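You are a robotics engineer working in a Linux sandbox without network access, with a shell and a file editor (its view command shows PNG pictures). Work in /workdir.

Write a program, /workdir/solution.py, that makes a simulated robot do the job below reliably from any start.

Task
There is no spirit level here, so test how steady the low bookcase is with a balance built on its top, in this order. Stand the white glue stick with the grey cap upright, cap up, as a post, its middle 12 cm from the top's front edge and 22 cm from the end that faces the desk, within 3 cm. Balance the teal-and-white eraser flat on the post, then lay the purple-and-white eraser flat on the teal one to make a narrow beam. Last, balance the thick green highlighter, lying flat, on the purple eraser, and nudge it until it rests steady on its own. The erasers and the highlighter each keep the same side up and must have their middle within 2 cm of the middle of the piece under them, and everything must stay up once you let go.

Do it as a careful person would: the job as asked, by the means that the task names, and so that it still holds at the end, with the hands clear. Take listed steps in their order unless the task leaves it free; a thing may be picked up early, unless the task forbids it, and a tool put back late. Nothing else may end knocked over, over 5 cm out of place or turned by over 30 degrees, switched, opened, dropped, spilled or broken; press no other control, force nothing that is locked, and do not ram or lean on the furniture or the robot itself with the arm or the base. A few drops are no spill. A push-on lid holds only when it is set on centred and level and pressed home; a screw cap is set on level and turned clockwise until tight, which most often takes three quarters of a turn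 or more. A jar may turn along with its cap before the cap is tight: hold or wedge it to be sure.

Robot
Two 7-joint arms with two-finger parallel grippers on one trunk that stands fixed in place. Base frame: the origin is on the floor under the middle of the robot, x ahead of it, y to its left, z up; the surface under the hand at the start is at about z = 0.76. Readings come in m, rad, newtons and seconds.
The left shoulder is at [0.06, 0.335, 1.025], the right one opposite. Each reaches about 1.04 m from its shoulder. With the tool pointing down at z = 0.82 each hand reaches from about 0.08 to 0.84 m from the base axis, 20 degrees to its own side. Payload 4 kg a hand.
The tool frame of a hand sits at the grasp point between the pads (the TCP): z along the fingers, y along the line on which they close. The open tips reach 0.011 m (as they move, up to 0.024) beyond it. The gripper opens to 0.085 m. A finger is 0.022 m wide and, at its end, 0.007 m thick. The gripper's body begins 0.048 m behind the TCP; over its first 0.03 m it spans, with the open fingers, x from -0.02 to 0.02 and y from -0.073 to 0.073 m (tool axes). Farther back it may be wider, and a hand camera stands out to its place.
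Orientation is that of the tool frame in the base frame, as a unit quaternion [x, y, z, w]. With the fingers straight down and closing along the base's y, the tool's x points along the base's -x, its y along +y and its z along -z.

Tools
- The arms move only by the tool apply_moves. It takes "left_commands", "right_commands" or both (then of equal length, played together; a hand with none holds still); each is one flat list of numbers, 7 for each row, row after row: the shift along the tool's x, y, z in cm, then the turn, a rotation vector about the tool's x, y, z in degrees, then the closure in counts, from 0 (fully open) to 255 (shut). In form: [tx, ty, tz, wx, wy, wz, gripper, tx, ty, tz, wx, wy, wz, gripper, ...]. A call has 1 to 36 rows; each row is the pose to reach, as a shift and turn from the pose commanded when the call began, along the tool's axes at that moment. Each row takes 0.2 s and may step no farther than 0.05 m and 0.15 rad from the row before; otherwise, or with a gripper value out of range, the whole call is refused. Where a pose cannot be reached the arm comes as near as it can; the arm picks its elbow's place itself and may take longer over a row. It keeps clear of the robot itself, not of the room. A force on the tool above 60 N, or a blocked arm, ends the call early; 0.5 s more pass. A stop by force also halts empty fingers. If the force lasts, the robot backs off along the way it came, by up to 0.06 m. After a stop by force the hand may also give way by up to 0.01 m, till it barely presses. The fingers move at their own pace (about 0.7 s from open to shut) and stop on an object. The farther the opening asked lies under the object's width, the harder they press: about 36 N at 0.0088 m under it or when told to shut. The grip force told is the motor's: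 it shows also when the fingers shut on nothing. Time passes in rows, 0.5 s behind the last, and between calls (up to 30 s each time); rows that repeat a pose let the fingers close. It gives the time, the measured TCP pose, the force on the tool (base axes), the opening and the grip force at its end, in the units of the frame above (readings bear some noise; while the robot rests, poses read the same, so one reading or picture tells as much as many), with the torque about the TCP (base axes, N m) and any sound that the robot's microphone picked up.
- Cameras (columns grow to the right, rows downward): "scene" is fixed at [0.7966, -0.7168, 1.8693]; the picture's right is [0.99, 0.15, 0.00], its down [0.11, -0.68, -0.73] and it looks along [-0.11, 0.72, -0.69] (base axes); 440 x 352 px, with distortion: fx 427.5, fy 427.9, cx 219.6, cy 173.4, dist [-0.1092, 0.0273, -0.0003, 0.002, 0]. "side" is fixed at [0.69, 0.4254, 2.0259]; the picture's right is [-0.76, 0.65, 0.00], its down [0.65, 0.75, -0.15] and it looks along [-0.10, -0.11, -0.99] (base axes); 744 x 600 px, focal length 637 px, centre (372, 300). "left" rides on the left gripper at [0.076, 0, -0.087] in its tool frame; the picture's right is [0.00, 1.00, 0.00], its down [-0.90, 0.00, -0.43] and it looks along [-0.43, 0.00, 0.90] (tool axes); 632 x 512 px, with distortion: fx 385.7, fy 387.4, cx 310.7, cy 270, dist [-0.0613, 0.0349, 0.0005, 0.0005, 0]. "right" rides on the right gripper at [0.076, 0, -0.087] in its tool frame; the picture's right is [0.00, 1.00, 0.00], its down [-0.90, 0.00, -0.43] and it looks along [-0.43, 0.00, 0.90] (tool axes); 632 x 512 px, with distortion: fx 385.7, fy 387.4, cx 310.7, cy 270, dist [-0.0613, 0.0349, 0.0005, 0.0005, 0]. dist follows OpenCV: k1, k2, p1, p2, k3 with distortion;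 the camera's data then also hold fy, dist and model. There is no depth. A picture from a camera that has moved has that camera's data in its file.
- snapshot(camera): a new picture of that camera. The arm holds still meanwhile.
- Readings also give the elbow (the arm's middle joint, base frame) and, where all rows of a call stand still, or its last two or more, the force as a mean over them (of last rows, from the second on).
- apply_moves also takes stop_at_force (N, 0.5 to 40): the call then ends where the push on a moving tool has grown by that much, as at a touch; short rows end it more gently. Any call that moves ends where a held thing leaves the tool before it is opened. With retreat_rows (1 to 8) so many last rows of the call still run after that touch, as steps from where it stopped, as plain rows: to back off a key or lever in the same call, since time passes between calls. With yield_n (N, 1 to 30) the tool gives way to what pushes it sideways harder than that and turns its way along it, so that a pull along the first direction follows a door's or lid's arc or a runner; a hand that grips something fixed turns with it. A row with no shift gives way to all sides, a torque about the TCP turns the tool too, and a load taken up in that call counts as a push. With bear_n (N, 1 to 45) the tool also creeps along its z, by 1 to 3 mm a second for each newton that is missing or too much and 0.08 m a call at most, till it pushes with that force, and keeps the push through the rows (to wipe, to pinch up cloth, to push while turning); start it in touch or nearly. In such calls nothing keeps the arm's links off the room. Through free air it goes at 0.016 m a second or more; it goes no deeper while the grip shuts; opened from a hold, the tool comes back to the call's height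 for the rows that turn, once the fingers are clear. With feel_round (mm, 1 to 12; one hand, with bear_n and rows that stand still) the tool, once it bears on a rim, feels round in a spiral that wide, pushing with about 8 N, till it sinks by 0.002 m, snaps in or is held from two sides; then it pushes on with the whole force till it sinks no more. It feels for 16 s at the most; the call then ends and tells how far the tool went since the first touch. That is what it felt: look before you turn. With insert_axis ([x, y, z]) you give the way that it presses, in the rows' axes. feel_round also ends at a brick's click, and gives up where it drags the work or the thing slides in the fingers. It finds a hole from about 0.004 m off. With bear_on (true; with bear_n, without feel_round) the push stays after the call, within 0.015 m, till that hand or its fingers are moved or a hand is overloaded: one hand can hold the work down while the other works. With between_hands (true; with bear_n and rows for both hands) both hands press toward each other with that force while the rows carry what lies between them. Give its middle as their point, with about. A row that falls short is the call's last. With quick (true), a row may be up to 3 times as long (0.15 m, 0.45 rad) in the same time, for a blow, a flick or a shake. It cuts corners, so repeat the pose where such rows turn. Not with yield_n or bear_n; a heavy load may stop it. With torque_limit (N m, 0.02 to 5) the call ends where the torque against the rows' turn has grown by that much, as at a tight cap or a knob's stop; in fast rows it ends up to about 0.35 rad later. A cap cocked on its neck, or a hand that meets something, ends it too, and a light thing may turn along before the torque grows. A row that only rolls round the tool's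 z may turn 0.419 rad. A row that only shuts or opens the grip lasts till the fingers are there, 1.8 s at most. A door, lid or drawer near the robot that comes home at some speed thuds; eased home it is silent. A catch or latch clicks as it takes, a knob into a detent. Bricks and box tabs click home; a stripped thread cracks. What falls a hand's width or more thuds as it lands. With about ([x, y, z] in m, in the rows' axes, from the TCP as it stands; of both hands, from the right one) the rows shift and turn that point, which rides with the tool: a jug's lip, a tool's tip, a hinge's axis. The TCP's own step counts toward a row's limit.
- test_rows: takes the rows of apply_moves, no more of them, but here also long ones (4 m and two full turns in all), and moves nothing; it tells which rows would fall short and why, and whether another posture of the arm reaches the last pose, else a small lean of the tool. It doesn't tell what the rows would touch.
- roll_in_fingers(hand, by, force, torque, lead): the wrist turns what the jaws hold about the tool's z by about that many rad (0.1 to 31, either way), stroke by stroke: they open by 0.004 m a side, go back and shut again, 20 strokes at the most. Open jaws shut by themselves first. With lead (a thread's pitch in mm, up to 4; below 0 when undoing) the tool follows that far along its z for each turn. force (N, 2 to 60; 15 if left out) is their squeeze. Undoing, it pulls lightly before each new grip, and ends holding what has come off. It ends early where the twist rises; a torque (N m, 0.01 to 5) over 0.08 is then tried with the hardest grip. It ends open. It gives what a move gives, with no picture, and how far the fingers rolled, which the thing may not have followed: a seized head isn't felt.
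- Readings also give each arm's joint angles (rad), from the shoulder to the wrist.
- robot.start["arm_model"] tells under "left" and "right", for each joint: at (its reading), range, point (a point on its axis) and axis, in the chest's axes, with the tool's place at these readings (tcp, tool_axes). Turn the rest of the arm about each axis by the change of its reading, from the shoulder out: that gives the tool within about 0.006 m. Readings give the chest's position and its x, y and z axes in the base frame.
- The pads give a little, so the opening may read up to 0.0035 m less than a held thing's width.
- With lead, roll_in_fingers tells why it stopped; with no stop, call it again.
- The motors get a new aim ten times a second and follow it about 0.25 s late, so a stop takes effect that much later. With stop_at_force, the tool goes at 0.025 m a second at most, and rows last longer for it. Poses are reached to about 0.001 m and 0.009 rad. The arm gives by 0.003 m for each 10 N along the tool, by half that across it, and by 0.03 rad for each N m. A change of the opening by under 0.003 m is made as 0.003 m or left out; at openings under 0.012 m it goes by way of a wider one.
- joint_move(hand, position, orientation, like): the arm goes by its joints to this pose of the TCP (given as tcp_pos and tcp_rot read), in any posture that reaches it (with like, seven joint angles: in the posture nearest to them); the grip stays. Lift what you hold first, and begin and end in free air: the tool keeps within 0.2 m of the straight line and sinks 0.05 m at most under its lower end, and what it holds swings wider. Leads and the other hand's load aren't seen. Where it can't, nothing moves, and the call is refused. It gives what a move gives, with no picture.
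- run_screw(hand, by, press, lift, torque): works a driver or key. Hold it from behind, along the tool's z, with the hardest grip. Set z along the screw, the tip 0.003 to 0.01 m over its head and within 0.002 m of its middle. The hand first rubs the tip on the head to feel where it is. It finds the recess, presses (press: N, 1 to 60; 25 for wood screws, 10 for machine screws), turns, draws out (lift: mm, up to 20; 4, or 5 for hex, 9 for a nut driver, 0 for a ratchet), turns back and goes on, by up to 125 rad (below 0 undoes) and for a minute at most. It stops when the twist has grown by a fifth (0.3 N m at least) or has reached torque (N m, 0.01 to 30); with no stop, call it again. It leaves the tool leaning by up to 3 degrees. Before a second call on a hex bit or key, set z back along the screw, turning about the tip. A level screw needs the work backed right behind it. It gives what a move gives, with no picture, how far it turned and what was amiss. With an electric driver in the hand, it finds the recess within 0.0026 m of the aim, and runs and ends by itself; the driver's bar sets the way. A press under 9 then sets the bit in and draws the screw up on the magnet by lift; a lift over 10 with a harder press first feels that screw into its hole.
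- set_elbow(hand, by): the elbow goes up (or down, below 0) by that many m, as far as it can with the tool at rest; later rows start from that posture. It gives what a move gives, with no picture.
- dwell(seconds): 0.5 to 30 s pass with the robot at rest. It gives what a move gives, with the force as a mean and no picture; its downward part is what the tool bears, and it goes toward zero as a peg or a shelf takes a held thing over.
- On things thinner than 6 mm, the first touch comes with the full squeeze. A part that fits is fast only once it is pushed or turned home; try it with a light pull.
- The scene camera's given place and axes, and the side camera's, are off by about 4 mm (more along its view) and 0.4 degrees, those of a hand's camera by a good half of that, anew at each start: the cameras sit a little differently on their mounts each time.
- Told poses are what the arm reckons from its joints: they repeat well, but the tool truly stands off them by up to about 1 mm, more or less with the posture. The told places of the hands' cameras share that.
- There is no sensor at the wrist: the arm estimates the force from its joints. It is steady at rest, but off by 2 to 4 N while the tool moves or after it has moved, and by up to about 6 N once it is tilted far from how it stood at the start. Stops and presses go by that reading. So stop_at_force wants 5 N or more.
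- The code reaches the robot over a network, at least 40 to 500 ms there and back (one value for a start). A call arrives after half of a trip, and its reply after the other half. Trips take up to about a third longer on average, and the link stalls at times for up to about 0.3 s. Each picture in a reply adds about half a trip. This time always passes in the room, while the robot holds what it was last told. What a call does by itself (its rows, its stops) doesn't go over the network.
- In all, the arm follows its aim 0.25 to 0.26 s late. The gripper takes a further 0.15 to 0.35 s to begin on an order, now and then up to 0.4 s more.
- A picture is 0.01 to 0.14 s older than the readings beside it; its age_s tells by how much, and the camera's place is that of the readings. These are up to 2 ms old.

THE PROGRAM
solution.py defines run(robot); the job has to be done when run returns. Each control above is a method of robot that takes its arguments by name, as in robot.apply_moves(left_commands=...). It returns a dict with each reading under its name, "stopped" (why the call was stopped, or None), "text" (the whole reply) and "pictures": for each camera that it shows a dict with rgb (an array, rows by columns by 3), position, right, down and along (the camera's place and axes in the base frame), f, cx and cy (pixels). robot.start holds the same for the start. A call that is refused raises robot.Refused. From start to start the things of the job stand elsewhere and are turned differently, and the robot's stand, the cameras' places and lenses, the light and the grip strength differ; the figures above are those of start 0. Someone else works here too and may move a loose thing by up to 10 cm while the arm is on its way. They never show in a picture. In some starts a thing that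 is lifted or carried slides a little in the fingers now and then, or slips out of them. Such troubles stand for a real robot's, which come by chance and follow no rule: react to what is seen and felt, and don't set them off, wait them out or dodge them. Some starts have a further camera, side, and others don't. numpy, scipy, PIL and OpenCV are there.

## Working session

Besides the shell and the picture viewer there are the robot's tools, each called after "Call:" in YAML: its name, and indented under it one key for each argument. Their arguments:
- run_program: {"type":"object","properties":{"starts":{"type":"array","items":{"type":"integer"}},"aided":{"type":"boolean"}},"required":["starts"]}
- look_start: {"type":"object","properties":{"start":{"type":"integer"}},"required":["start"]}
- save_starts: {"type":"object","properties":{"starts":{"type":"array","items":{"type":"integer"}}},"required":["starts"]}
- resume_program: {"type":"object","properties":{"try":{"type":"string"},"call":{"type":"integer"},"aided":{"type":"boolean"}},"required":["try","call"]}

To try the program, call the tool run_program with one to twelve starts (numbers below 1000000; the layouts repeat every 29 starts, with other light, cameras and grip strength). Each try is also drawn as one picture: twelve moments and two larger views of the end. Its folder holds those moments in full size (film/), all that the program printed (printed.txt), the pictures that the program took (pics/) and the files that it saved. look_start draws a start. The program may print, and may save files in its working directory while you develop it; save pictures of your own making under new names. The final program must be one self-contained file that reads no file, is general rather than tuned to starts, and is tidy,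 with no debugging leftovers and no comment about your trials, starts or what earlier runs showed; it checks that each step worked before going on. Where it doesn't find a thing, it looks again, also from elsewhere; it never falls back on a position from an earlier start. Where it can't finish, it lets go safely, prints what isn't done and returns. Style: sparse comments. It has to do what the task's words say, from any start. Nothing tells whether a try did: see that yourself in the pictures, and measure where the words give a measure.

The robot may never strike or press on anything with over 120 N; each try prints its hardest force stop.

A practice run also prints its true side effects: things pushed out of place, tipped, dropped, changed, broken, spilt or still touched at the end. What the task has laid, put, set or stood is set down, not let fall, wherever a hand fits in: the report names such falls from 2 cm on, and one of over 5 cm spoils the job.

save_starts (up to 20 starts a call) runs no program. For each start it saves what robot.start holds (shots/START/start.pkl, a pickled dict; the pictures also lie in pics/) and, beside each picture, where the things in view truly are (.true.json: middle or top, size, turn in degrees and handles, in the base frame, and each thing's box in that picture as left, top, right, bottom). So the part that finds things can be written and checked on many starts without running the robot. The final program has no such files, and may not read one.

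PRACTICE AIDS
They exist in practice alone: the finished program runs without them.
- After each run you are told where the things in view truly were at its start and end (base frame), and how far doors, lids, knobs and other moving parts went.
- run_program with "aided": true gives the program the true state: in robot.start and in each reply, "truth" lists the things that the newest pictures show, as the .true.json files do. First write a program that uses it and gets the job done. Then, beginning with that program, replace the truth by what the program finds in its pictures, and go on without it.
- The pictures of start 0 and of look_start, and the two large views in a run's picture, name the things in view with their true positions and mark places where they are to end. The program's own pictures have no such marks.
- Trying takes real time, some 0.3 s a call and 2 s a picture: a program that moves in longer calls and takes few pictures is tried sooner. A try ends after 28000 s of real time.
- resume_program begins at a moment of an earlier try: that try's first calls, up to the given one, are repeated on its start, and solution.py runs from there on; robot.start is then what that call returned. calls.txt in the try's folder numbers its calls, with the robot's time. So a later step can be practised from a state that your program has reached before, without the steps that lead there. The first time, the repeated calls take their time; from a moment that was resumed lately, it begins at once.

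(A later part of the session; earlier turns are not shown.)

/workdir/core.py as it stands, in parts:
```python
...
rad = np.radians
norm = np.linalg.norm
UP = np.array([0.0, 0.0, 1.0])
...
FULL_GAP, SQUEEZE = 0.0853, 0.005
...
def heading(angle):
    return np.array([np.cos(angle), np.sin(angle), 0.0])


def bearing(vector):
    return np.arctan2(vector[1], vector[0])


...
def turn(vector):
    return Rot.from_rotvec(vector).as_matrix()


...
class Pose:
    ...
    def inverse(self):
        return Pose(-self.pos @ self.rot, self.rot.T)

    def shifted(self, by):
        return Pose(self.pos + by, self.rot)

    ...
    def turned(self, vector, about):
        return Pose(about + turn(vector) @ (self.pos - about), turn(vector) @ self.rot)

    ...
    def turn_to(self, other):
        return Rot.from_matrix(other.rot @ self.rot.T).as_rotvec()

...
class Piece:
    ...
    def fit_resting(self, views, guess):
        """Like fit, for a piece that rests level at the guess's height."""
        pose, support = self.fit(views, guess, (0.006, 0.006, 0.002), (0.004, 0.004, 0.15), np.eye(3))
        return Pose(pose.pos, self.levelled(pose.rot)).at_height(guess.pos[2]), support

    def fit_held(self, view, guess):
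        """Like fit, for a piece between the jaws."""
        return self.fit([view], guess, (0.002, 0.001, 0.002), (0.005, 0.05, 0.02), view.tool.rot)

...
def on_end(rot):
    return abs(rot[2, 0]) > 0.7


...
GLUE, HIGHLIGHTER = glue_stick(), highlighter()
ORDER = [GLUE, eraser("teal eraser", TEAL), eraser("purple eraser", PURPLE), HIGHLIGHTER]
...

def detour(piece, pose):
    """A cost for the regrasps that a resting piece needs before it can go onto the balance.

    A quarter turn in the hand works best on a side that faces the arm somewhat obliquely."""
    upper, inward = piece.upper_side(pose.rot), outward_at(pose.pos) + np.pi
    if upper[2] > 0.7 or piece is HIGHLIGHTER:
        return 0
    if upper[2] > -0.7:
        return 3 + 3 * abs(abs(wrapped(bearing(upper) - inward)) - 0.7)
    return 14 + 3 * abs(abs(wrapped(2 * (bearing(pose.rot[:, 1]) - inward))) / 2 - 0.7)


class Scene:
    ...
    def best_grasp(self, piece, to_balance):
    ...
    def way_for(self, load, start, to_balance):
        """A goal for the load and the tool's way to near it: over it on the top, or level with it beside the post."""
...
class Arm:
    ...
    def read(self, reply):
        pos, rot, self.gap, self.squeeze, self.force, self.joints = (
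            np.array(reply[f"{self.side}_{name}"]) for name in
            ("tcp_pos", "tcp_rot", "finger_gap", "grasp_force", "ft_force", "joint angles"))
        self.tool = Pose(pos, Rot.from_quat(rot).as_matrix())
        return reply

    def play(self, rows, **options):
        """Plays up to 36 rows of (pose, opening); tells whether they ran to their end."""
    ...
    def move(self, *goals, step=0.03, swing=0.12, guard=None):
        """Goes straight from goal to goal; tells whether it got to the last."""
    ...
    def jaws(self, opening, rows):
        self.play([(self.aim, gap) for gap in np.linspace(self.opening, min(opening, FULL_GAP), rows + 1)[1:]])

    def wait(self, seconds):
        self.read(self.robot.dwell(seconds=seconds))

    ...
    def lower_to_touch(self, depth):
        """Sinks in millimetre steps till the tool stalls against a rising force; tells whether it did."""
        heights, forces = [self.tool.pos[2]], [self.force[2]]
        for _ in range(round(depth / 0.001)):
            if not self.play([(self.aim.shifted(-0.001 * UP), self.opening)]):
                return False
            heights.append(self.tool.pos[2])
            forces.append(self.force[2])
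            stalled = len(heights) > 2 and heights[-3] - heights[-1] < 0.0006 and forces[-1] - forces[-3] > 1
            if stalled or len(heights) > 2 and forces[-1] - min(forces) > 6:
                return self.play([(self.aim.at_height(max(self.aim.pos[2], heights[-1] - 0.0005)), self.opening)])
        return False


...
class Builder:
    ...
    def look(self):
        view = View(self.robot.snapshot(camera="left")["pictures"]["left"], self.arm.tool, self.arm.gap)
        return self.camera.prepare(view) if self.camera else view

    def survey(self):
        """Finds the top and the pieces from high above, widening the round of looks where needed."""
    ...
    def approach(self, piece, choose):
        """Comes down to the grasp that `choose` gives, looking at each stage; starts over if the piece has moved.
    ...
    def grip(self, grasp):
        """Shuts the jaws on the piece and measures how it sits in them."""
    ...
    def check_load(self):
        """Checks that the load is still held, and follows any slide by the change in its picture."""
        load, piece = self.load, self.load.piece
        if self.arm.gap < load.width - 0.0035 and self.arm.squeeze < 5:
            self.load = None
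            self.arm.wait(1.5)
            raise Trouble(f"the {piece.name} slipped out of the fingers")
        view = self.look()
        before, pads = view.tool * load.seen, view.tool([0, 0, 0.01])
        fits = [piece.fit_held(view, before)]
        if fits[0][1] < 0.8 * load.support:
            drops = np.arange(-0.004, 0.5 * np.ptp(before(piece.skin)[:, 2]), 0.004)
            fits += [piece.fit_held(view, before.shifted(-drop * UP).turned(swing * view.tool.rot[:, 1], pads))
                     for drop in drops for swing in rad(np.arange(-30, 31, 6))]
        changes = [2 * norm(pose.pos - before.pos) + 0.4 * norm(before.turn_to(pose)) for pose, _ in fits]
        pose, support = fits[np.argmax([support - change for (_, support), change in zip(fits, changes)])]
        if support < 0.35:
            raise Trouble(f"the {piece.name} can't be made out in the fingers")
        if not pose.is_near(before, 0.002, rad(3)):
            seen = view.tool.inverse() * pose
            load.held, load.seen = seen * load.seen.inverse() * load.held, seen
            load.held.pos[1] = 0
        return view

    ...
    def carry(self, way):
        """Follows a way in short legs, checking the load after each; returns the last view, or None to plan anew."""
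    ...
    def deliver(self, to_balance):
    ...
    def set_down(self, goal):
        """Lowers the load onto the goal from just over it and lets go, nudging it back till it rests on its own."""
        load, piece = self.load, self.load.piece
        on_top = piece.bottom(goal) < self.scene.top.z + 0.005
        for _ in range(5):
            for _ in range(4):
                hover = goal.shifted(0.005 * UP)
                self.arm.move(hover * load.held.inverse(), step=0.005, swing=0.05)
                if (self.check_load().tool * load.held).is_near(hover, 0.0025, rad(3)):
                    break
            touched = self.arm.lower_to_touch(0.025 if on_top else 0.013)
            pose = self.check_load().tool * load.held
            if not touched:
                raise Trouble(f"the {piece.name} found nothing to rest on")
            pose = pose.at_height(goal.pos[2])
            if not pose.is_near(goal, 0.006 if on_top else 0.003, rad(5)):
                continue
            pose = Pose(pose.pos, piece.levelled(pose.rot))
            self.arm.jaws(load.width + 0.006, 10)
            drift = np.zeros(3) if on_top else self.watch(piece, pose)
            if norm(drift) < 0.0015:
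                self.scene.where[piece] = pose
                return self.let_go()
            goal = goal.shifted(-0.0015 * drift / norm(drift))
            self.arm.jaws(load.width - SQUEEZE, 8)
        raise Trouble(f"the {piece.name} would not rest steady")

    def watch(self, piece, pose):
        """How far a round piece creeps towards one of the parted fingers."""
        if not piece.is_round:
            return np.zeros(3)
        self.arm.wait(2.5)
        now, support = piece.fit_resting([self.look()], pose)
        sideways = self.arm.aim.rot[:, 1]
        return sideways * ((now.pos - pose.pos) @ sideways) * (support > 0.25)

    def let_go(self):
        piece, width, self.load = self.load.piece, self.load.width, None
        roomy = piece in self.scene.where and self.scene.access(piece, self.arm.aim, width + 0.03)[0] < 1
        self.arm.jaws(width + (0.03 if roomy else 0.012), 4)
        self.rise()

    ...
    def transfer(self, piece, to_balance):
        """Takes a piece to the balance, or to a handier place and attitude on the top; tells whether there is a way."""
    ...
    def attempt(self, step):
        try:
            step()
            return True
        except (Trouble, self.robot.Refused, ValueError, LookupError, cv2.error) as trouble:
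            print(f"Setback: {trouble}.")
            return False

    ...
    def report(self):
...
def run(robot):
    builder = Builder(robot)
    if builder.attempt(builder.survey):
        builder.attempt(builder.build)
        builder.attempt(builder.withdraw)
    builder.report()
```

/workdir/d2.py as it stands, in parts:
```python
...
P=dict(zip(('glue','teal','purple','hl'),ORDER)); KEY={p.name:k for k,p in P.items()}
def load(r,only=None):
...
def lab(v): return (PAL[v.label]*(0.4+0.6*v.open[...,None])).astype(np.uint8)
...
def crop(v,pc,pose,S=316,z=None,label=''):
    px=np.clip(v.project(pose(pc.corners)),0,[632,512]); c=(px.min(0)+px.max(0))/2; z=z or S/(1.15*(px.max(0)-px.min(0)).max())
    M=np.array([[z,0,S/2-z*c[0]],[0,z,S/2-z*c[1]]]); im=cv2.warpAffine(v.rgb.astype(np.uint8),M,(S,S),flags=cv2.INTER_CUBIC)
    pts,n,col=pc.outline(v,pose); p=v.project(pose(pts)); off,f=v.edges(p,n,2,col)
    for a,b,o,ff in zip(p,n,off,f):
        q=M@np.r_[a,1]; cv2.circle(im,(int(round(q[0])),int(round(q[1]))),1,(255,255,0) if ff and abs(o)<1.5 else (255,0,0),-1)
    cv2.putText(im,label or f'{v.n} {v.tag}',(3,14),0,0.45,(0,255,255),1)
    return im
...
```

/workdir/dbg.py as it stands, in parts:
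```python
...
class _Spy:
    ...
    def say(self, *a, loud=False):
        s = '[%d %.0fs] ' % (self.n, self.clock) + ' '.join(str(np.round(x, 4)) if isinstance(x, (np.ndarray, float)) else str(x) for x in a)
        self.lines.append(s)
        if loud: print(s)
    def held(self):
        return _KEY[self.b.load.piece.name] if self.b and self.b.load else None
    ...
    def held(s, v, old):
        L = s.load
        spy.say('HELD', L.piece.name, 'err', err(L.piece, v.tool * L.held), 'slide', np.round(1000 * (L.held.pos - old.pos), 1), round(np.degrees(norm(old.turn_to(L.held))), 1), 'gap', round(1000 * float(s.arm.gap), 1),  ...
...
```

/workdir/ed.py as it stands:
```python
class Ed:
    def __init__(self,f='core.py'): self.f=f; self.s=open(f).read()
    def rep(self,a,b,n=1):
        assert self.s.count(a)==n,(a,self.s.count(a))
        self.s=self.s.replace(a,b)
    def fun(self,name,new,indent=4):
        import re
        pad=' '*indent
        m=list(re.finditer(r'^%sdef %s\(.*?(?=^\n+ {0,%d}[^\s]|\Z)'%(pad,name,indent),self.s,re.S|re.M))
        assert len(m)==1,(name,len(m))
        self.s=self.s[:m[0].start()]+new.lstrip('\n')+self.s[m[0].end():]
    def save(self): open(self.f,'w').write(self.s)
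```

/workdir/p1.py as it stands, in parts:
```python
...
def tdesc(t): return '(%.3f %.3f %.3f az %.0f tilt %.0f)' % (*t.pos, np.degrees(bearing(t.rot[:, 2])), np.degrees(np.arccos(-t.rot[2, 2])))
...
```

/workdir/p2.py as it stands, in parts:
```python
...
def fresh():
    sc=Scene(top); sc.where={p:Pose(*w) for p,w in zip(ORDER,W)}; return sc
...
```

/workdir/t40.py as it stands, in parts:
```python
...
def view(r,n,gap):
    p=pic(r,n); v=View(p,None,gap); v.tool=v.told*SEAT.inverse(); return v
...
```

```bash
cd /workdir && grep "WATCH highlighter" runs/*/dbg.txt | python -c "
import sys,re,numpy as np,collections
d=collections.OrderedDict()
for l in sys.stdin:
    v=np.array(re.findall(r'-?\d+\.?\d*(?:e[-+]?\d+)?',l.split('highlighter')[1]),float)
    d.setdefault(l.split('/')[1],[]).append(round(float(np.linalg.norm(v)),1))
print({k:v for k,v in d.items() if max(v)>1}); print(len(d), sorted(max(v) for v in d.values()))"; cat p1.py
```

```text
{'011_start12': [3.6, 0.0], '011_start15': [3.0, 3.3, 3.1, 2.7, 3.5, 2.7, 2.5, 2.7, 3.7, 3.7, 0.8, 0.0], '011_start6': [3.8, 0.0, 0.0], '021_start23': [3.5, 0.0]}
44 [0.0, 0.0, 0.0, 0.0, 0.0, 0.0, 0.0, 0.1, 0.1, 0.1, 0.1, 0.1, 0.1, 0.1, 0.1, 0.1, 0.1, 0.1, 0.1, 0.1, 0.1, 0.1, 0.1, 0.2, 0.2, 0.2, 0.2, 0.2, 0.3, 0.3, 0.3, 0.4, 0.4, 0.5, 0.5, 0.5, 0.5, 0.6, 0.6, 0.8, 3.5, 3.6, 3.7, 3.8]
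from d2 import *
import time
def tdesc(t): return '(%.3f %.3f %.3f az %.0f tilt %.0f)' % (*t.pos, np.degrees(bearing(t.rot[:, 2])), np.degrees(np.arccos(-t.rot[2, 2])))
def desc(piece, q):
    return '%s(%.3f %.3f %.3f yaw %.0f up %.0f)' % (KEY[piece.name], *q.pos, np.degrees(bearing(q.rot[:, 0])), np.degrees(np.arccos(np.clip(piece.upper_side(q.rot)[2], -1, 1))))
def scene_of(run):
    V=load(run,lambda l:False); sc=Scene(Top(V[:4]))
    for p in ORDER: sc.locate(p,V[:4])
    return sc
def transfer(sc,p,bal,loud=True):
    t=time.time(); g=sc.best_grasp(p,bal); t1=time.time()
    if not g:
        if loud: print('  no grasp',p.name,bal,round(t1-t,1))
        return False
    tool=sc.where[p]*g.tool
    pose=tool*g.held
    old=sc.where.pop(p); sc.built=min(sc.built,ORDER.index(p))
    goal,way=sc.way_for(g,tool,bal)
    if loud: print('  ',desc(p,old),'grasp',tdesc(tool),'skew %.0f open %.0f'%(np.degrees(g.skew),1000*g.opening),'->',desc(p,goal),tdesc(goal*g.held.inverse()),'via',tdesc(way[len(way)//2]),tdesc(way[-1]),'t %.1f %.1f'%(t1-t,time.time()-t1))
    sc.where[p]=goal
    if bal: sc.built+=1
    return True
def plan(sc,loud=True):
    for k in range(14):
        if sc.built==4: return k
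        p=ORDER[sc.built]
        if sc.hemmed_in not in sc.where:
            bl=sc.in_the_way(p)
            if not bl and transfer(sc,p,True,loud): continue
            sc.hemmed_in=(bl or [p])[0]
        if not sc.over(sc.hemmed_in) and transfer(sc,sc.hemmed_in,False,loud): sc.hemmed_in=None
        elif not any(transfer(sc,o,False,loud) for o in sc.blockers(sc.hemmed_in)):
            p,sc.hemmed_in=sc.hemmed_in,None
            g=sc.best_stroke(p,sc.dragging_strokes(p))
            if not g: return -1
            if loud: print('   drag',desc(p,sc.where[p]),g.stroke)
            sc.where[p]=sc.where[p].shifted(g.stroke)
    return 99
```

```bash
cd /workdir && grep -n -E "WATCH high|TOUCH|HELD high|LETGO" runs/011_start15/dbg.txt | grep -B4 -m2 "WATCH high" | cut -c1-140; cat > x3.py <<'EOF'

def run(robot):
    arm = Arm(robot, "left")
    def state():
        r = robot.snapshot(camera="left")
        T = {t['name']: t for t in r['truth']}
        return np.array(T['highlighter']['centre']), T['highlighter']['tilt'], T['glue stick']['tilt']
    arm.opening = 0.012
    hover = arm.aim
    for variant in "BCABCABCA":
        touched = arm.lower_to_touch(0.013)
        z0 = arm.tool.pos[2]
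        if variant == 'B':
            arm.move(arm.aim.shifted(0.001 * UP))
        if variant == 'C':
            for k in range(6):
                arm.play([(arm.aim.shifted(0.0005 * UP), arm.opening)])
                if arm.tool.pos[2] > z0 + 0.00025:
                    break
        z1 = arm.tool.pos[2]
        a = state()
        arm.jaws(0.023, 10); arm.wait(2.5)
        b = state()
        print(variant, touched, 'lift %.1f sink %.1f' % (1000 * (z1 - z0), 1000 * (z1 - arm.tool.pos[2])), 'shift', np.round(1000 * (b[0] - a[0])), 'tilts', a[1:], b[1:])
        arm.jaws(0.012, 8)
        arm.move(hover, step=0.005)
EOF
cat core.py x3.py > solution.py
```

```text
79:[144 187s] HELD highlighter err [ 0.4 -0.8 -3.6] slide [-0. -0.  0.] 0.0 sup 0.95
80:[146 188s] HELD highlighter err [ 0.1 -0.6 -3.5] slide [ 0.  0. -0.] 0.0 sup 0.95
81:[157 197s] TOUCH True 7.4 [1.7 1.1 3.1]
82:[158 197s] HELD highlighter err [ 0.2 -0.9 -3. ] slide [0. 0. 0.] 0.0 sup 0.95
83:[162 204s] WATCH highlighter [2.4864e+00 1.7420e+00 5.0000e-04]
89:[165 209s] HELD highlighter err [ 0.  -0.8 -2.8] slide [-0.  0.  0.] 0.0 sup 0.95
90:[175 217s] TOUCH True 7.0 [0.8 2.2 1.8]
91:[176 217s] HELD highlighter err [ 0.7 -0.9 -2.8] slide [-0.  0. -0.] 0.0 sup 0.95
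92:[180 224s] WATCH highlighter [-2.7076e+00 -1.8970e+00 -5.0000e-04]
```

Call:
resume_program:
  try: "022_start121"
  call: 168
  aided: true

```text
start 121: the program ran to its end; ended at 411 s after 124 calls; force stops 0; side effects: highlighter is still touched; picture: runs/030_start121/film.png
truly, at the start (base frame, m): glue stick middle [0.833, 0.371, 0.948], turned 103.0 degrees; low bookcase top top [0.838, 0.37, 0.9], turned -90.0 degrees; eraser middle [0.73, 0.38, 0.906], turned -90.0 degrees; eraser middle [0.74, 0.03, 0.906], turned 0.0 degrees; highlighter middle [0.78, 0.1, 0.908], turned 0.0 degrees; mug middle [0.53, -0.2, 0.807], turned -50.0 degrees; code slip middle [0.51, -0.325, 0.761], its own corners [[0.457, -0.355, 0.76], [0.556, -0.365, 0.76], [0.563, -0.296, 0.76], [0.464, -0.285, 0.76]], 100% lying open
truly, at the end (base frame, m): glue stick middle [0.799, 0.2, 0.948], turned 86.0 degrees; low bookcase top top [0.838, 0.37, 0.9], turned -90.0 degrees; eraser middle [0.799, 0.201, 1.014], turned -56.0 degrees; highlighter middle [0.799, 0.201, 1.03], turned 33.0 degrees; desk lamp plug middle [0.988, 0.05, 1.03], turned -90.0 degrees; desk fan plug middle [0.988, 0.34, 1.03], turned -90.0 degrees; desk fan cord middle [0.954, 0.397, 0.922]; desk lamp cord middle [0.923, -0.041, 0.893]; paperback middle [0.802, 0.346, 0.728], turned -90.0 degrees; paperback middle [0.802, 0.384, 0.735], turned -90.0 degrees; paperback middle [0.802, 0.42, 0.739], turned -90.0 degrees; desk fan middle [0.845, 0.58, 1.099], turned -90.0 degrees; desk fan speed dial middle [0.775, 0.58, 0.947], turned to 0.0 degrees (shut 0.0, open 120.0); desk fan vanes middle [0.803, 0.58, 1.165], turned to 0.0 degrees (shut 0.0, open 180.0);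 paperback middle [0.802, 0.453, 0.737], turned -90.0 degrees; paperback middle [0.802, 0.486, 0.728], turned -90.0 degrees
truly, parts that move: desk fan speed dial turns from 0 (shut) to 120 (open) degrees: 0 at the start, 0 to 0 on the way, 0 at the end; desk fan vanes turns from 0 (shut) to 180 (open) degrees: 0 at the start, 0 to 0 on the way, 0 at the end
B True lift -0.2 sink 0.1 shift [0. 0. 0.] tilts (0, 0) (0, 0)
C True lift 0.6 sink -0.3 shift [ 0.  1. -1.] tilts (0, 0) (0, 0)
A True lift 0.0 sink 0.2 shift [0. 0. 0.] tilts (0, 0) (0, 0)
B True lift 0.0 sink 0.1 shift [1. 0. 0.] tilts (0, 0) (0, 0)
C True lift 2.0 sink 0.0 shift [ 0.  0. -2.] tilts (0, 0) (0, 0)
A True lift 0.0 sink 0.2 shift [-1.  0.  0.] tilts (0, 0) (0, 0)
B True lift 0.1 sink 0.2 shift [0. 0. 0.] tilts (0, 0) (0, 0)
C True lift 0.8 sink -0.3 shift [ 0.  0. -1.] tilts (0, 0) (0, 0)
A True lift 0.0 sink 0.0 shift [1. 1. 0.] tilts (0, 0) (0, 0)
```

```bash
cd /workdir && python - <<'EOF'
s=open('x3.py').read()
s=s.replace('"BCABCABCA"','"ABABABDBDBDB"').replace("        if variant == 'C':","        if variant == 'D':\n            arm.play([(arm.aim.shifted(-0.0012 * UP), arm.opening)])\n        if variant == 'C':")
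s=s.replace("        z1 = arm.tool.pos[2]\n","        z1, f1 = arm.tool.pos[2], arm.force[2]\n").replace("'shift',","'dF %.1f' % (f1 - arm.force[2]), 'shift',")
open('x3.py','w').write(s)
EOF
cat core.py x3.py > solution.py
```

```text
(no output)
```

Call:
resume_program:
  try: "011_start15"
  call: 146
  aided: true

```text
start 15: the program ran to its end; ended at 420 s after 203 calls; force stops 0; side effects: highlighter is still touched; picture: runs/031_start15/film.png
truly, at the start (base frame, m): glue stick middle [0.855, 0.317, 0.948], turned -93.0 degrees; low bookcase top top [0.838, 0.37, 0.9], turned -90.0 degrees; eraser middle [0.73, 0.38, 0.906], turned -90.0 degrees; eraser middle [0.74, 0.03, 0.906], turned 0.0 degrees; highlighter middle [0.78, 0.1, 0.908], turned 0.0 degrees; mug middle [0.53, -0.2, 0.807], turned -50.0 degrees
truly, at the end (base frame, m): glue stick middle [0.799, 0.2, 0.948], turned -104.0 degrees; low bookcase top top [0.838, 0.37, 0.9], turned -90.0 degrees; eraser middle [0.798, 0.199, 1.003], turned -145.0 degrees; eraser middle [0.799, 0.2, 1.014], turned 35.0 degrees; highlighter middle [0.799, 0.199, 1.035], turned -56.0 degrees; desk fan plug middle [0.988, 0.34, 1.03], turned -90.0 degrees; desk lamp plug middle [0.988, 0.05, 1.03], turned -90.0 degrees; desk fan cord middle [0.954, 0.397, 0.922]; desk lamp cord middle [0.923, -0.041, 0.893]; paperback middle [0.802, 0.346, 0.728], turned -90.0 degrees; paperback middle [0.802, 0.384, 0.735], turned -90.0 degrees; desk fan middle [0.845, 0.58, 1.099], turned -90.0 degrees; paperback middle [0.802, 0.42, 0.739], turned -90.0 degrees; desk fan speed dial middle [0.775, 0.58, 0.947], turned to 0.0 degrees (shut 0.0, open 120.0); desk fan vanes middle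 [0.803, 0.58, 1.165], turned to 0.0 degrees (shut 0.0, open 180.0); paperback middle [0.802, 0.453, 0.737], turned -90.0 degrees
truly, parts that move: desk fan vanes turns from 0 (shut) to 180 (open) degrees: 0 at the start, 0 to 0 on the way, 0 at the end; desk fan speed dial turns from 0 (shut) to 120 (open) degrees: 0 at the start, 0 to 0 on the way, 0 at the end; desk lamp switch slides from 0 (shut) to 2 (open) mm: -0 at the start, -0 to -0 on the way, -0 at the end
A True lift 0.0 sink 0.3 dF -1.0 shift [-2. -3.  0.] tilts (0, 0) (0, 0)
B True lift 0.1 sink -0.8 dF 2.1 shift [0. 0. 0.] tilts (1, 0) (0, 0)
A True lift 0.0 sink 0.4 dF 1.5 shift [0. 0. 0.] tilts (0, 0) (0, 0)
B True lift 0.4 sink 0.0 dF -0.2 shift [ 0.  0. -1.] tilts (0, 0) (0, 0)
A True lift 0.0 sink 0.7 dF 1.3 shift [0. 0. 0.] tilts (0, 0) (0, 0)
B True lift 0.4 sink -0.1 dF -0.1 shift [ 0.  0. -1.] tilts (0, 0) (0, 0)
D True lift -0.1 sink 1.1 dF 1.0 shift [2. 2. 0.] tilts (0, 0) (0, 0)
B True lift 0.4 sink -0.3 dF -0.3 shift [ 0.  0. -1.] tilts (1, 0) (0, 0)
D True lift 0.0 sink 1.3 dF 1.1 shift [-3. -2.  0.] tilts (0, 0) (0, 0)
B True lift 0.5 sink -0.5 dF 0.0 shift [ 0.  0. -1.] tilts (1, 0) (0, 0)
D True lift -0.1 sink 1.7 dF 0.7 shift [-2. -2.  0.] tilts (0, 0) (0, 0)
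B True lift 0.4 sink 0.1 dF -0.4 shift [ 0.  0. -1.] tilts (1, 0) (0, 0)
```

```bash
cd /workdir && cp core.py solution.py
```

```text
(no output)
```

```bash
cd /workdir && cat > t41.py <<'EOF'
from p2 import *
for k in (1,2,3):
  for variety in (0,1,2):
    sc=fresh(); sc.variety=variety
    for _ in range(k): transfer(sc,ORDER[sc.built],True,False)
    p=ORDER[k]; g=sc.best_grasp(p,True); tool=sc.where[p]*g.tool; del sc.where[p]
    goal,way=sc.way_for(g,tool,True)
    res=[]
    for dz in (0,-0.001,-0.002,-0.003,0.001,0.004):
        start=(goal*g.held.inverse()).shifted(dz*UP)
        r=sc.way_for(g,start,False)
        res.append(r and round(r[1][1].pos[2]-start.pos[2],3))
    print(p.name,tdesc(start),res)
EOF
python t41.py
```

```text
teal eraser (0.794 0.201 1.027 az 35 tilt 33) [np.float64(0.033), np.float64(0.034), np.float64(0.035), np.float64(0.036), np.float64(0.032), np.float64(0.029)]
teal eraser (0.794 0.201 1.027 az 35 tilt 33) [np.float64(0.033), np.float64(0.034), np.float64(0.035), np.float64(0.036), np.float64(0.032), np.float64(0.029)]
teal eraser (0.788 0.197 1.027 az 35 tilt 33) [np.float64(0.033), np.float64(0.034), np.float64(0.035), np.float64(0.036), np.float64(0.032), np.float64(0.029)]
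purple eraser (0.792 0.211 1.043 az -55 tilt 40) [np.float64(0.021), np.float64(0.022), np.float64(0.023), np.float64(0.024), np.float64(0.02), np.float64(0.017)]
purple eraser (0.794 0.207 1.041 az -55 tilt 50) [np.float64(0.021), np.float64(0.022), np.float64(0.023), np.float64(0.024), np.float64(0.02), np.float64(0.017)]
purple eraser (0.794 0.207 1.041 az -55 tilt 50) [np.float64(0.021), np.float64(0.022), np.float64(0.023), np.float64(0.024), np.float64(0.02), np.float64(0.017)]
highlighter (0.789 0.198 1.054 az 35 tilt 40) [np.float64(0.04), np.float64(0.041), np.float64(0.042), np.float64(0.043), np.float64(0.039), np.float64(0.036)]
highlighter (0.785 0.195 1.053 az 35 tilt 50) [np.float64(0.04), np.float64(0.041), np.float64(0.042), np.float64(0.043), np.float64(0.039), np.float64(0.036)]
highlighter (0.785 0.195 1.053 az 35 tilt 50) [np.float64(0.04), np.float64(0.041), np.float64(0.042), np.float64(0.043), np.float64(0.039), np.float64(0.036)]
```

```bash
cd /workdir && python - <<'EOF'
from ed import Ed
e=Ed()
e.rep("""        before, pads = view.tool * load.seen, view.tool([0, 0, 0.01])
        fits = [piece.fit_held(view, before)]
        if fits[0][1] < 0.8 * load.support:
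            drops = np.arange(-0.004, 0.5 * np.ptp(before(piece.skin)[:, 2]), 0.004)
            fits += [piece.fit_held(view, before.shifted(-drop * UP).turned(swing * view.tool.rot[:, 1], pads))
                     for drop in drops for swing in rad(np.arange(-30, 31, 6))]
""","""        before = view.tool * load.seen
        fits = [piece.fit_held(view, before)]
        if fits[0][1] < 0.8 * load.support:
            fits += [piece.fit_held(view, pose) for pose in slides(piece, before, view.tool)]
""")
e.rep('''def detour(piece, pose):''','''def slides(piece, pose, tool):
    """Where a held piece may have got to: lower, and swung about the pads or dragged along between them."""
    hinge, pads = tool.rot[:, 1], tool([0, 0, 0.01])
    for drop in np.arange(-0.004, 0.5 * np.ptp(pose(piece.skin)[:, 2]), 0.004):
        lower = pose.shifted(-drop * UP)
        yield from (lower.turned(swing * hinge, pads) for swing in rad(np.arange(-30, 31, 6)))
        yield from (lower.shifted(drag * np.cross(hinge, UP)) for drag in np.arange(-0.015, 0.016, 0.006))


def detour(piece, pose):''')
e.rep("""            stalled = len(heights) > 2 and heights[-3] - heights[-1] < 0.0006 and forces[-1] - forces[-3] > 1
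            if stalled or len(heights) > 2 and forces[-1] - min(forces) > 6:
""","""            stalled = len(heights) > 2 and heights[-3] - heights[-1] < 0.0006 and forces[-1] - forces[-3] > 1
            if stalled or len(heights) > 2 and forces[-1] > min(min(forces) + 6, 14):
""")
e.rep("""            self.arm.jaws(load.width + 0.006, 10)
            drift = np.zeros(3) if on_top else self.watch(piece, pose)
""","""            if not on_top:
                # A post under load gives way sideways as the grip eases.
                self.arm.move(self.arm.aim.shifted(0.001 * UP))
            self.arm.jaws(load.width + 0.006, 10)
            drift = self.watch(piece, pose) if piece.is_round and not on_top else np.zeros(3)
""")
e.fun('watch','''
    def watch(self, piece, pose):
        """How far a round piece keeps following one of the parted fingers when they give it more room."""
        sideways = self.arm.aim.rot[:, 1]
        for room in (0, 0.005):
            self.arm.jaws(self.arm.opening + room, 4)
            self.arm.wait(2)
            now, support = piece.fit_resting([self.look()], pose)
            drift = sideways * ((now.pos - pose.pos) @ sideways) * (support > 0.25)
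            if norm(drift) < 0.0015:
                break
            pose = pose.shifted(drift)
        return drift
''')
e.rep("    if builder.attempt(builder.survey):\n","    if any(builder.attempt(builder.survey) for _ in range(3)):\n")
e.save()
EOF
diff old/core_v2b.py core.py | grep -c '^[<>]'; grep -h "TOUCH True" runs/*/dbg.txt | sed 's/.*\[//; s/\]//' | awk '{print $3}' | sort -n | awk '{a[NR]=$1} END {print NR, a[1], a[int(NR/2)], a[int(NR*0.99)], a[NR]}'
cat > t42.py <<'EOF'
from d2 import *
import time,os
out=[]
for f in sorted(glob.glob('runs/0[12]*/log2.pkl')):
    run=os.path.dirname(f); txt=open(run+'/dbg.txt').read()
    ns={int(l[1:].split()[0]) for l in txt.splitlines() if 'HELD' in l and 'None' not in l and float(l.split('slide')[1].split(']')[1].split()[0])+norm(np.array(l.split('slide [')[1].split(']')[0].split(),float))>2.5}
    if not ns: continue
    V=load(run,lambda l:l['n'] in ns)
    for v in V[4:]:
        if v.load not in v.seen or not v.held: continue
        pc=P[v.load]; before=v.tool*Pose(*v.held); T=np.array(v.T[v.load]['centre'])
        f0=pc.fit_held(v,before); t=time.time()
        fits=[pc.fit_held(v,q) for q in slides(pc,before,v.tool)]; t=time.time()-t
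        def best(fs): return max(fs,key=lambda f:f[1]-2*norm(f[0].pos-before.pos)-0.4*norm(before.turn_to(f[0])))
        a=best([f0]+[f for k,f in enumerate(fits) if k%17<11]); b=best([f0]+fits)
        out.append((v.load,1000*norm(a[0].pos-T),1000*norm(b[0].pos-T)))
        if abs(out[-1][1]-out[-1][2])>1: print(run[5:],v.n,v.load,'moved %.1f'%(1000*norm(before.pos-T)),'sup0 %.2f'%f0[1],'old %.1f %.2f new %.1f %.2f'%(out[-1][1],a[1],out[-1][2],b[1]),'t %.1f'%t)
for k in P:
    r=np.array([o[1:] for o in out if o[0]==k])
    if len(r): print(k,len(r),np.percentile(r,(50,90,100),axis=0).T.round(1).tolist())
EOF
timeout 560 python t42.py
```

```text
40
395 -2.3 2.7 7.2 14.2
016_start21 77 teal moved 1.7 sup0 0.70 old 1.4 0.70 new 2.7 0.72 t 0.4
016_start21 89 teal moved 1.9 sup0 0.53 old 2.0 0.60 new 3.1 0.62 t 0.4
017_start24 374 teal moved 0.6 sup0 0.57 old 2.4 0.72 new 4.0 0.71 t 0.5
017_start24 463 teal moved 1.7 sup0 0.32 old 1.0 0.35 new 6.4 0.45 t 0.3
017_start31 29 glue moved 33.9 sup0 0.02 old 22.3 0.47 new 2.9 0.94 t 1.3
017_start31 31 glue moved 22.5 sup0 0.49 old 14.5 0.75 new 4.2 0.90 t 1.3
017_start31 35 glue moved 15.8 sup0 0.54 old 15.3 0.54 new 4.9 0.90 t 1.3
017_start31 37 glue moved 12.9 sup0 0.53 old 13.5 0.74 new 4.7 0.89 t 1.3
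017_start31 39 glue moved 15.5 sup0 0.54 old 15.1 0.54 new 4.4 0.90 t 1.2
017_start31 43 glue moved 14.5 sup0 0.49 old 13.4 0.72 new 4.8 0.94 t 1.2
glue 9 [[13.5, 16.7, 22.3], [4.3, 4.8, 4.9]]
teal 12 [[1.7, 3.4, 3.9], [3.1, 4.0, 6.4]]
purple 6 [[1.3, 2.8, 3.7], [1.3, 2.6, 3.7]]
hl 2 [[2.2, 2.4, 2.4], [1.8, 2.0, 2.0]]
```

```bash
cd /workdir && python - <<'EOF'
from ed import Ed
e=Ed()
e.fun('slides','''
def slides(piece, pose, tool):
    """Where a held piece may have got to: lower and swung about the pads, or, if on end, dragged between them."""
    hinge, pads = tool.rot[:, 1], tool([0, 0, 0.01])
    for drop in np.arange(-0.004, 0.5 * np.ptp(pose(piece.skin)[:, 2]), 0.004):
        lower = pose.shifted(-drop * UP)
        yield from (lower.turned(swing * hinge, pads) for swing in rad(np.arange(-30, 31, 6)))
        if on_end(pose.rot):
            yield from (lower.shifted(drag * np.cross(hinge, UP)) for drag in np.linspace(-0.016, 0.016, 9))
''',0)
e.save()
EOF
sed -n '/^def slides/,/^def detour/p' core.py; sed -n '/    def set_down/,/    def let_go/p' core.py; awk 'length>120' core.py
cat > x4.py <<'EOF'

_dbg_run = run
def main(spy):
    b = Builder(spy); b.survey()
    sc = b.scene
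    # stage a slip of the standing glue stick by easing the grip in mid-carry
    g = b.approach(GLUE, lambda: sc.best_grasp(GLUE, True)); b.grip(g)
    goal, way = sc.way_for(g, b.arm.aim, True)
    b.carry(way[:2])
    d = heading(bearing(b.arm.aim.rot[:, 2]))
    b.arm.jaws(g.width + 0.003, 2); b.arm.move(b.arm.aim.shifted(0.007 * d)); b.arm.jaws(g.width - SQUEEZE, 4)
    spy.say('STAGED', loud=True)
    b.attempt(lambda: (b.check_load(), b.deliver(True))); b.attempt(b.free_hand); b.attempt(b.inspect)
    b.attempt(b.build); b.attempt(b.withdraw); b.report()
def run(robot): _dbg_run(robot, main)
EOF
cat core.py dbg.py x4.py > solution.py && python -c "import solution"
```

```text
def slides(piece, pose, tool):
    """Where a held piece may have got to: lower and swung about the pads, or, if on end, dragged between them."""
    hinge, pads = tool.rot[:, 1], tool([0, 0, 0.01])
    for drop in np.arange(-0.004, 0.5 * np.ptp(pose(piece.skin)[:, 2]), 0.004):
        lower = pose.shifted(-drop * UP)
        yield from (lower.turned(swing * hinge, pads) for swing in rad(np.arange(-30, 31, 6)))
        if on_end(pose.rot):
            yield from (lower.shifted(drag * np.cross(hinge, UP)) for drag in np.linspace(-0.016, 0.016, 9))


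def detour(piece, pose):
    def set_down(self, goal):
        """Lowers the load onto the goal from just over it and lets go, nudging it back till it rests on its own."""
        load, piece = self.load, self.load.piece
        on_top = piece.bottom(goal) < self.scene.top.z + 0.005
        for _ in range(5):
            for _ in range(4):
                hover = goal.shifted(0.005 * UP)
                self.arm.move(hover * load.held.inverse(), step=0.005, swing=0.05)
                if (self.check_load().tool * load.held).is_near(hover, 0.0025, rad(3)):
                    break
            touched = self.arm.lower_to_touch(0.025 if on_top else 0.013)
            pose = self.check_load().tool * load.held
            if not touched:
                raise Trouble(f"the {piece.name} found nothing to rest on")
            pose = pose.at_height(goal.pos[2])
            if not pose.is_near(goal, 0.006 if on_top else 0.003, rad(5)):
                continue
            pose = Pose(pose.pos, piece.levelled(pose.rot))
            if not on_top:
                # A post under load gives way sideways as the grip eases.
                self.arm.move(self.arm.aim.shifted(0.001 * UP))
            self.arm.jaws(load.width + 0.006, 10)
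            drift = self.watch(piece, pose) if piece.is_round and not on_top else np.zeros(3)
            if norm(drift) < 0.0015:
                self.scene.where[piece] = pose
                return self.let_go()
            goal = goal.shifted(-0.0015 * drift / norm(drift))
            self.arm.jaws(load.width - SQUEEZE, 8)
        raise Trouble(f"the {piece.name} would not rest steady")

    def watch(self, piece, pose):
        """How far a round piece keeps following one of the parted fingers when they give it more room."""
        sideways = self.arm.aim.rot[:, 1]
        for room in (0, 0.005):
            self.arm.jaws(self.arm.opening + room, 4)
            self.arm.wait(2)
            now, support = piece.fit_resting([self.look()], pose)
            drift = sideways * ((now.pos - pose.pos) @ sideways) * (support > 0.25)
            if norm(drift) < 0.0015:
                break
            pose = pose.shifted(drift)
        return drift

    def let_go(self):
```

Call:
run_program:
  starts: [123,15,121]
  aided: true

```text
start 123: the program ran to its end; ended at 258 s after 199 calls; force stops 0; side effects: none; picture: runs/032_start123/film.png
truly, at the start (base frame, m): glue stick middle [0.732, 0.28, 0.948], turned -18.0 degrees; low bookcase top top [0.838, 0.37, 0.9], turned -90.0 degrees; eraser middle [0.73, 0.38, 0.906], turned -90.0 degrees; eraser middle [0.74, 0.03, 0.906], turned 0.0 degrees; highlighter middle [0.78, 0.1, 0.908], turned 0.0 degrees; mug middle [0.53, -0.2, 0.807], turned -50.0 degrees
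truly, at the end (base frame, m): glue stick middle [0.796, 0.201, 0.948], turned -15.0 degrees; low bookcase top top [0.838, 0.37, 0.9], turned -90.0 degrees; eraser middle [0.797, 0.201, 1.003], turned -55.0 degrees; eraser middle [0.797, 0.2, 1.014], turned -55.0 degrees; highlighter middle [0.797, 0.201, 1.028], turned 35.0 degrees; desk fan vanes middle [0.803, 0.58, 1.165], turned to 0.0 degrees (shut 0.0, open 180.0)
truly, parts that move: desk fan vanes turns from 0 (shut) to 180 (open) degrees: 0 at the start, 0 to 0 on the way, 0 at the end; desk fan speed dial turns from 0 (shut) to 120 (open) degrees: 0 at the start, 0 to 0 on the way, 0 at the end; desk lamp switch slides from 0 (shut) to 2 (open) mm: -0 at the start, -0 to -0 on the way, -0 at the end
[24 51s] STAGED
The glue stick stands 11.9 cm from the front edge and 22.1 cm from the desk end.
The teal eraser lies 1 mm off the middle of the piece below.
The purple eraser lies 1 mm off the middle of the piece below.
The highlighter lies 1 mm off the middle of the piece below.
[199 258s] END cpu 16

start 15: the program ran to its end; ended at 252 s after 207 calls; force stops 0; side effects: none; picture: runs/032_start15/film.png
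truly, at the start (base frame, m): glue stick middle [0.855, 0.317, 0.948], turned -93.0 degrees; low bookcase top top [0.838, 0.37, 0.9], turned -90.0 degrees; eraser middle [0.73, 0.38, 0.906], turned -90.0 degrees; eraser middle [0.74, 0.03, 0.906], turned 0.0 degrees; highlighter middle [0.78, 0.1, 0.908], turned 0.0 degrees; mug middle [0.53, -0.2, 0.807], turned -50.0 degrees
truly, at the end (base frame, m): glue stick middle [0.799, 0.2, 0.948], turned -102.0 degrees; low bookcase top top [0.838, 0.37, 0.9], turned -90.0 degrees; eraser middle [0.798, 0.2, 1.003], turned -55.0 degrees; eraser middle [0.798, 0.2, 1.014], turned -55.0 degrees; highlighter middle [0.799, 0.2, 1.028], turned 34.0 degrees; desk fan vanes middle [0.803, 0.58, 1.165], turned to 0.0 degrees (shut 0.0, open 180.0)
truly, parts that move: desk fan vanes turns from 0 (shut) to 180 (open) degrees: 0 at the start, 0 to 0 on the way, 0 at the end; desk fan speed dial turns from 0 (shut) to 120 (open) degrees: 0 at the start, 0 to 0 on the way, 0 at the end; desk lamp switch slides from 0 (shut) to 2 (open) mm: -0 at the start, -0 to -0 on the way, -0 at the end
[24 47s] STAGED
The glue stick stands 12.1 cm from the front edge and 22.0 cm from the desk end.
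The teal eraser lies 1 mm off the middle of the piece below.
The purple eraser lies 1 mm off the middle of the piece below.
The highlighter lies 0 mm off the middle of the piece below.
[207 252s] END cpu 17

start 121: the program ran to its end; ended at 289 s after 204 calls; force stops 0; side effects: none; picture: runs/032_start121/film.png
truly, at the start (base frame, m): glue stick middle [0.833, 0.371, 0.948], turned 103.0 degrees; low bookcase top top [0.838, 0.37, 0.9], turned -90.0 degrees; eraser middle [0.73, 0.38, 0.906], turned -90.0 degrees; eraser middle [0.74, 0.03, 0.906], turned 0.0 degrees; highlighter middle [0.78, 0.1, 0.908], turned 0.0 degrees; mug middle [0.53, -0.2, 0.807], turned -50.0 degrees; code slip middle [0.51, -0.325, 0.761], its own corners [[0.457, -0.355, 0.76], [0.556, -0.365, 0.76], [0.563, -0.296, 0.76], [0.464, -0.285, 0.76]], 100% lying open
truly, at the end (base frame, m): glue stick middle [0.797, 0.202, 0.948], turned 83.0 degrees; low bookcase top top [0.838, 0.37, 0.9], turned -90.0 degrees; eraser middle [0.798, 0.203, 1.003], turned -55.0 degrees; eraser middle [0.798, 0.203, 1.014], turned -55.0 degrees; highlighter middle [0.798, 0.203, 1.028], turned 35.0 degrees; desk fan vanes middle [0.803, 0.58, 1.165], turned to 0.0 degrees (shut 0.0, open 180.0)
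truly, parts that move: desk fan vanes turns from 0 (shut) to 180 (open) degrees: 0 at the start, 0 to 0 on the way, 0 at the end; desk fan speed dial turns from 0 (shut) to 120 (open) degrees: 0 at the start, 0 to 0 on the way, 0 at the end; desk lamp switch slides from 0 (shut) to 2 (open) mm: -0 at the start, -0 to -0 on the way, -0 at the end
[24 55s] STAGED
The glue stick stands 11.9 cm from the front edge and 22.1 cm from the desk end.
The teal eraser lies 1 mm off the middle of the piece below.
The purple eraser lies 0 mm off the middle of the piece below.
The highlighter lies 0 mm off the middle of the piece below.
[204 289s] END cpu 19
```

```bash
cd /workdir && cp core.py solution.py; for d in $(ls -d runs/* | tail -3); do echo == $d; grep -A12 STAGED $d/dbg.txt | grep -E "HELD|TOUCH|LETGO|TROUBLE" | cut -c1-130; grep -E "WATCH|TROUBLE|STOP" $d/dbg.txt | cut -c1-130; done
```

```text
== runs/032_start121
[25 55s] HELD glue stick err [  2.1   0.4 -11.2] slide [-24.4   0.   20.5] 2.2 gap 24.4 cpu 1.5
[27 58s] HELD glue stick err [  1.5   0.3 -11.1] slide [0. 0. 0.] 0.0 gap 24.4 cpu 1.4
[29 62s] HELD glue stick err [  1.8  -0.  -11.4] slide [0. 0. 0.] 0.0 gap 24.4 cpu 1.6
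[31 66s] HELD glue stick err [ 0.3  0.4 -1. ] slide [ 5.6  0.  -8.6] 0.8 gap 24.4 cpu 1.5
[33 69s] HELD glue stick err [ 0.6  0.5 -1.1] slide [0. 0. 0.] 0.0 gap 24.4 cpu 0.0
[35 71s] HELD glue stick err [ 0.4  0.7 -0.6] slide [0. 0. 0.] 0.0 gap 24.4 cpu 0.0
[43 79s] TOUCH True 5.3 [ 0.3 -1.   2.2]
[44 79s] HELD glue stick err [ 0.4 -0.  -0.9] slide [0. 0. 0.] 0.0 gap 24.4 cpu 0.0
[48 89s] LETGO glue(0.798 0.202 0.949 yaw 23 up 0) J [ 0.1  0.6 -0.1  1.  -0.   0.8  0.1]
[191 267s] WATCH highlighter [ 0.1118 -0.1616  0.    ]
== runs/032_start123
[25 51s] HELD glue stick err [ 0.7  0.1 -1.5] slide [-17.4   0.   12.5] 1.1 gap 24.1 cpu 1.6
[27 54s] HELD glue stick err [ 1.  -0.4 -1.3] slide [0. 0. 0.] 0.0 gap 24.1 cpu 0.0
[29 56s] HELD glue stick err [ 0.8 -0.  -1.2] slide [0. 0. 0.] 0.0 gap 24.1 cpu 0.0
[31 58s] HELD glue stick err [ 0.2  0.5 -0.9] slide [0. 0. 0.] 0.0 gap 24.1 cpu 0.0
[33 59s] HELD glue stick err [ 0.4  0.4 -1.4] slide [0. 0. 0.] 0.0 gap 24.1 cpu 0.0
[41 67s] TOUCH True 5.1 [0.  0.9 2.3]
[42 67s] HELD glue stick err [ 0.3  0.2 -1.4] slide [0. 0. 0.] 0.0 gap 24.1 cpu 0.0
[46 77s] LETGO glue(0.797 0.200 0.948 yaw -102 up 0) J [ 0.2  0.6  0.   1.1 -0.1  0.8  0.2]
[186 237s] WATCH highlighter [-0.0606  0.0884 -0.    ]
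== runs/032_start15
[25 47s] HELD glue stick err [-0.9 -0.4 -1.7] slide [-18.3   0.   10.7] 1.0 gap 24.3 cpu 1.5
[27 49s] HELD glue stick err [-0.8  0.3 -1.5] slide [0. 0. 0.] 0.0 gap 24.3 cpu 0.0
[29 51s] HELD glue stick err [-1.5 -0.3 -1. ] slide [0. 0. 0.] 0.0 gap 24.3 cpu 0.0
[31 53s] HELD glue stick err [-1.4  0.2 -0.7] slide [0. 0. 0.] 0.0 gap 24.3 cpu 0.0
[33 55s] HELD glue stick err [-0.9  0.7 -1.6] slide [0. 0. 0.] 0.0 gap 24.3 cpu 0.0
[40 60s] TOUCH True 4.9 [0.7 0.9 2.6]
[41 60s] HELD glue stick err [-1.3 -0.1 -1.4] slide [0. 0. 0.] 0.0 gap 24.3 cpu 0.0
[45 70s] LETGO glue(0.797 0.200 0.948 yaw -88 up 0) J [-0.   0.6 -0.3  1.1  0.2  0.7 -0. ]
[194 233s] WATCH highlighter [-0.0334  0.049   0.    ]
```

```bash
cd /workdir && cat > t43.py <<'EOF'
from d2 import *
V=load('runs/032_start121',lambda l:l['n'] in (25,27,31))
ims=[]
for v in V[4:]:
    T=Pose(v.T['glue']['centre'],turn([0,-np.pi/2,0])); f,s=GLUE.fit_held(v,T); g,s2=GLUE.fit_held(v,T.shifted([0.002,0,-0.011]))
    print(v.n,(f.pos-T.pos)*1000,round(s,2),(g.pos-T.pos)*1000,round(s2,2),v.T['glue']['tilt'],T.pos)
    w=copy.copy(v); w.rgb=lab(v)
    ims+=[crop(v,GLUE,f,300),crop(v,GLUE,g,300),crop(w,GLUE,f,300)]
save(ims[:3]+ims[-3:],3)
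EOF
python t43.py
```

```text
25 [ 0.    0.01 -0.81] 0.52 [  1.31   0.21 -10.93] 0.62 1 [0.83 0.37 0.95]
27 [-0.33 -0.11 -0.51] 0.53 [  1.07   0.2  -11.5 ] 0.58 1 [0.83 0.37 0.98]
31 [ 1.   -0.09 -0.62] 0.92 [  1.21   0.16 -10.2 ] 0.44 2 [0.8  0.2  0.98]
```

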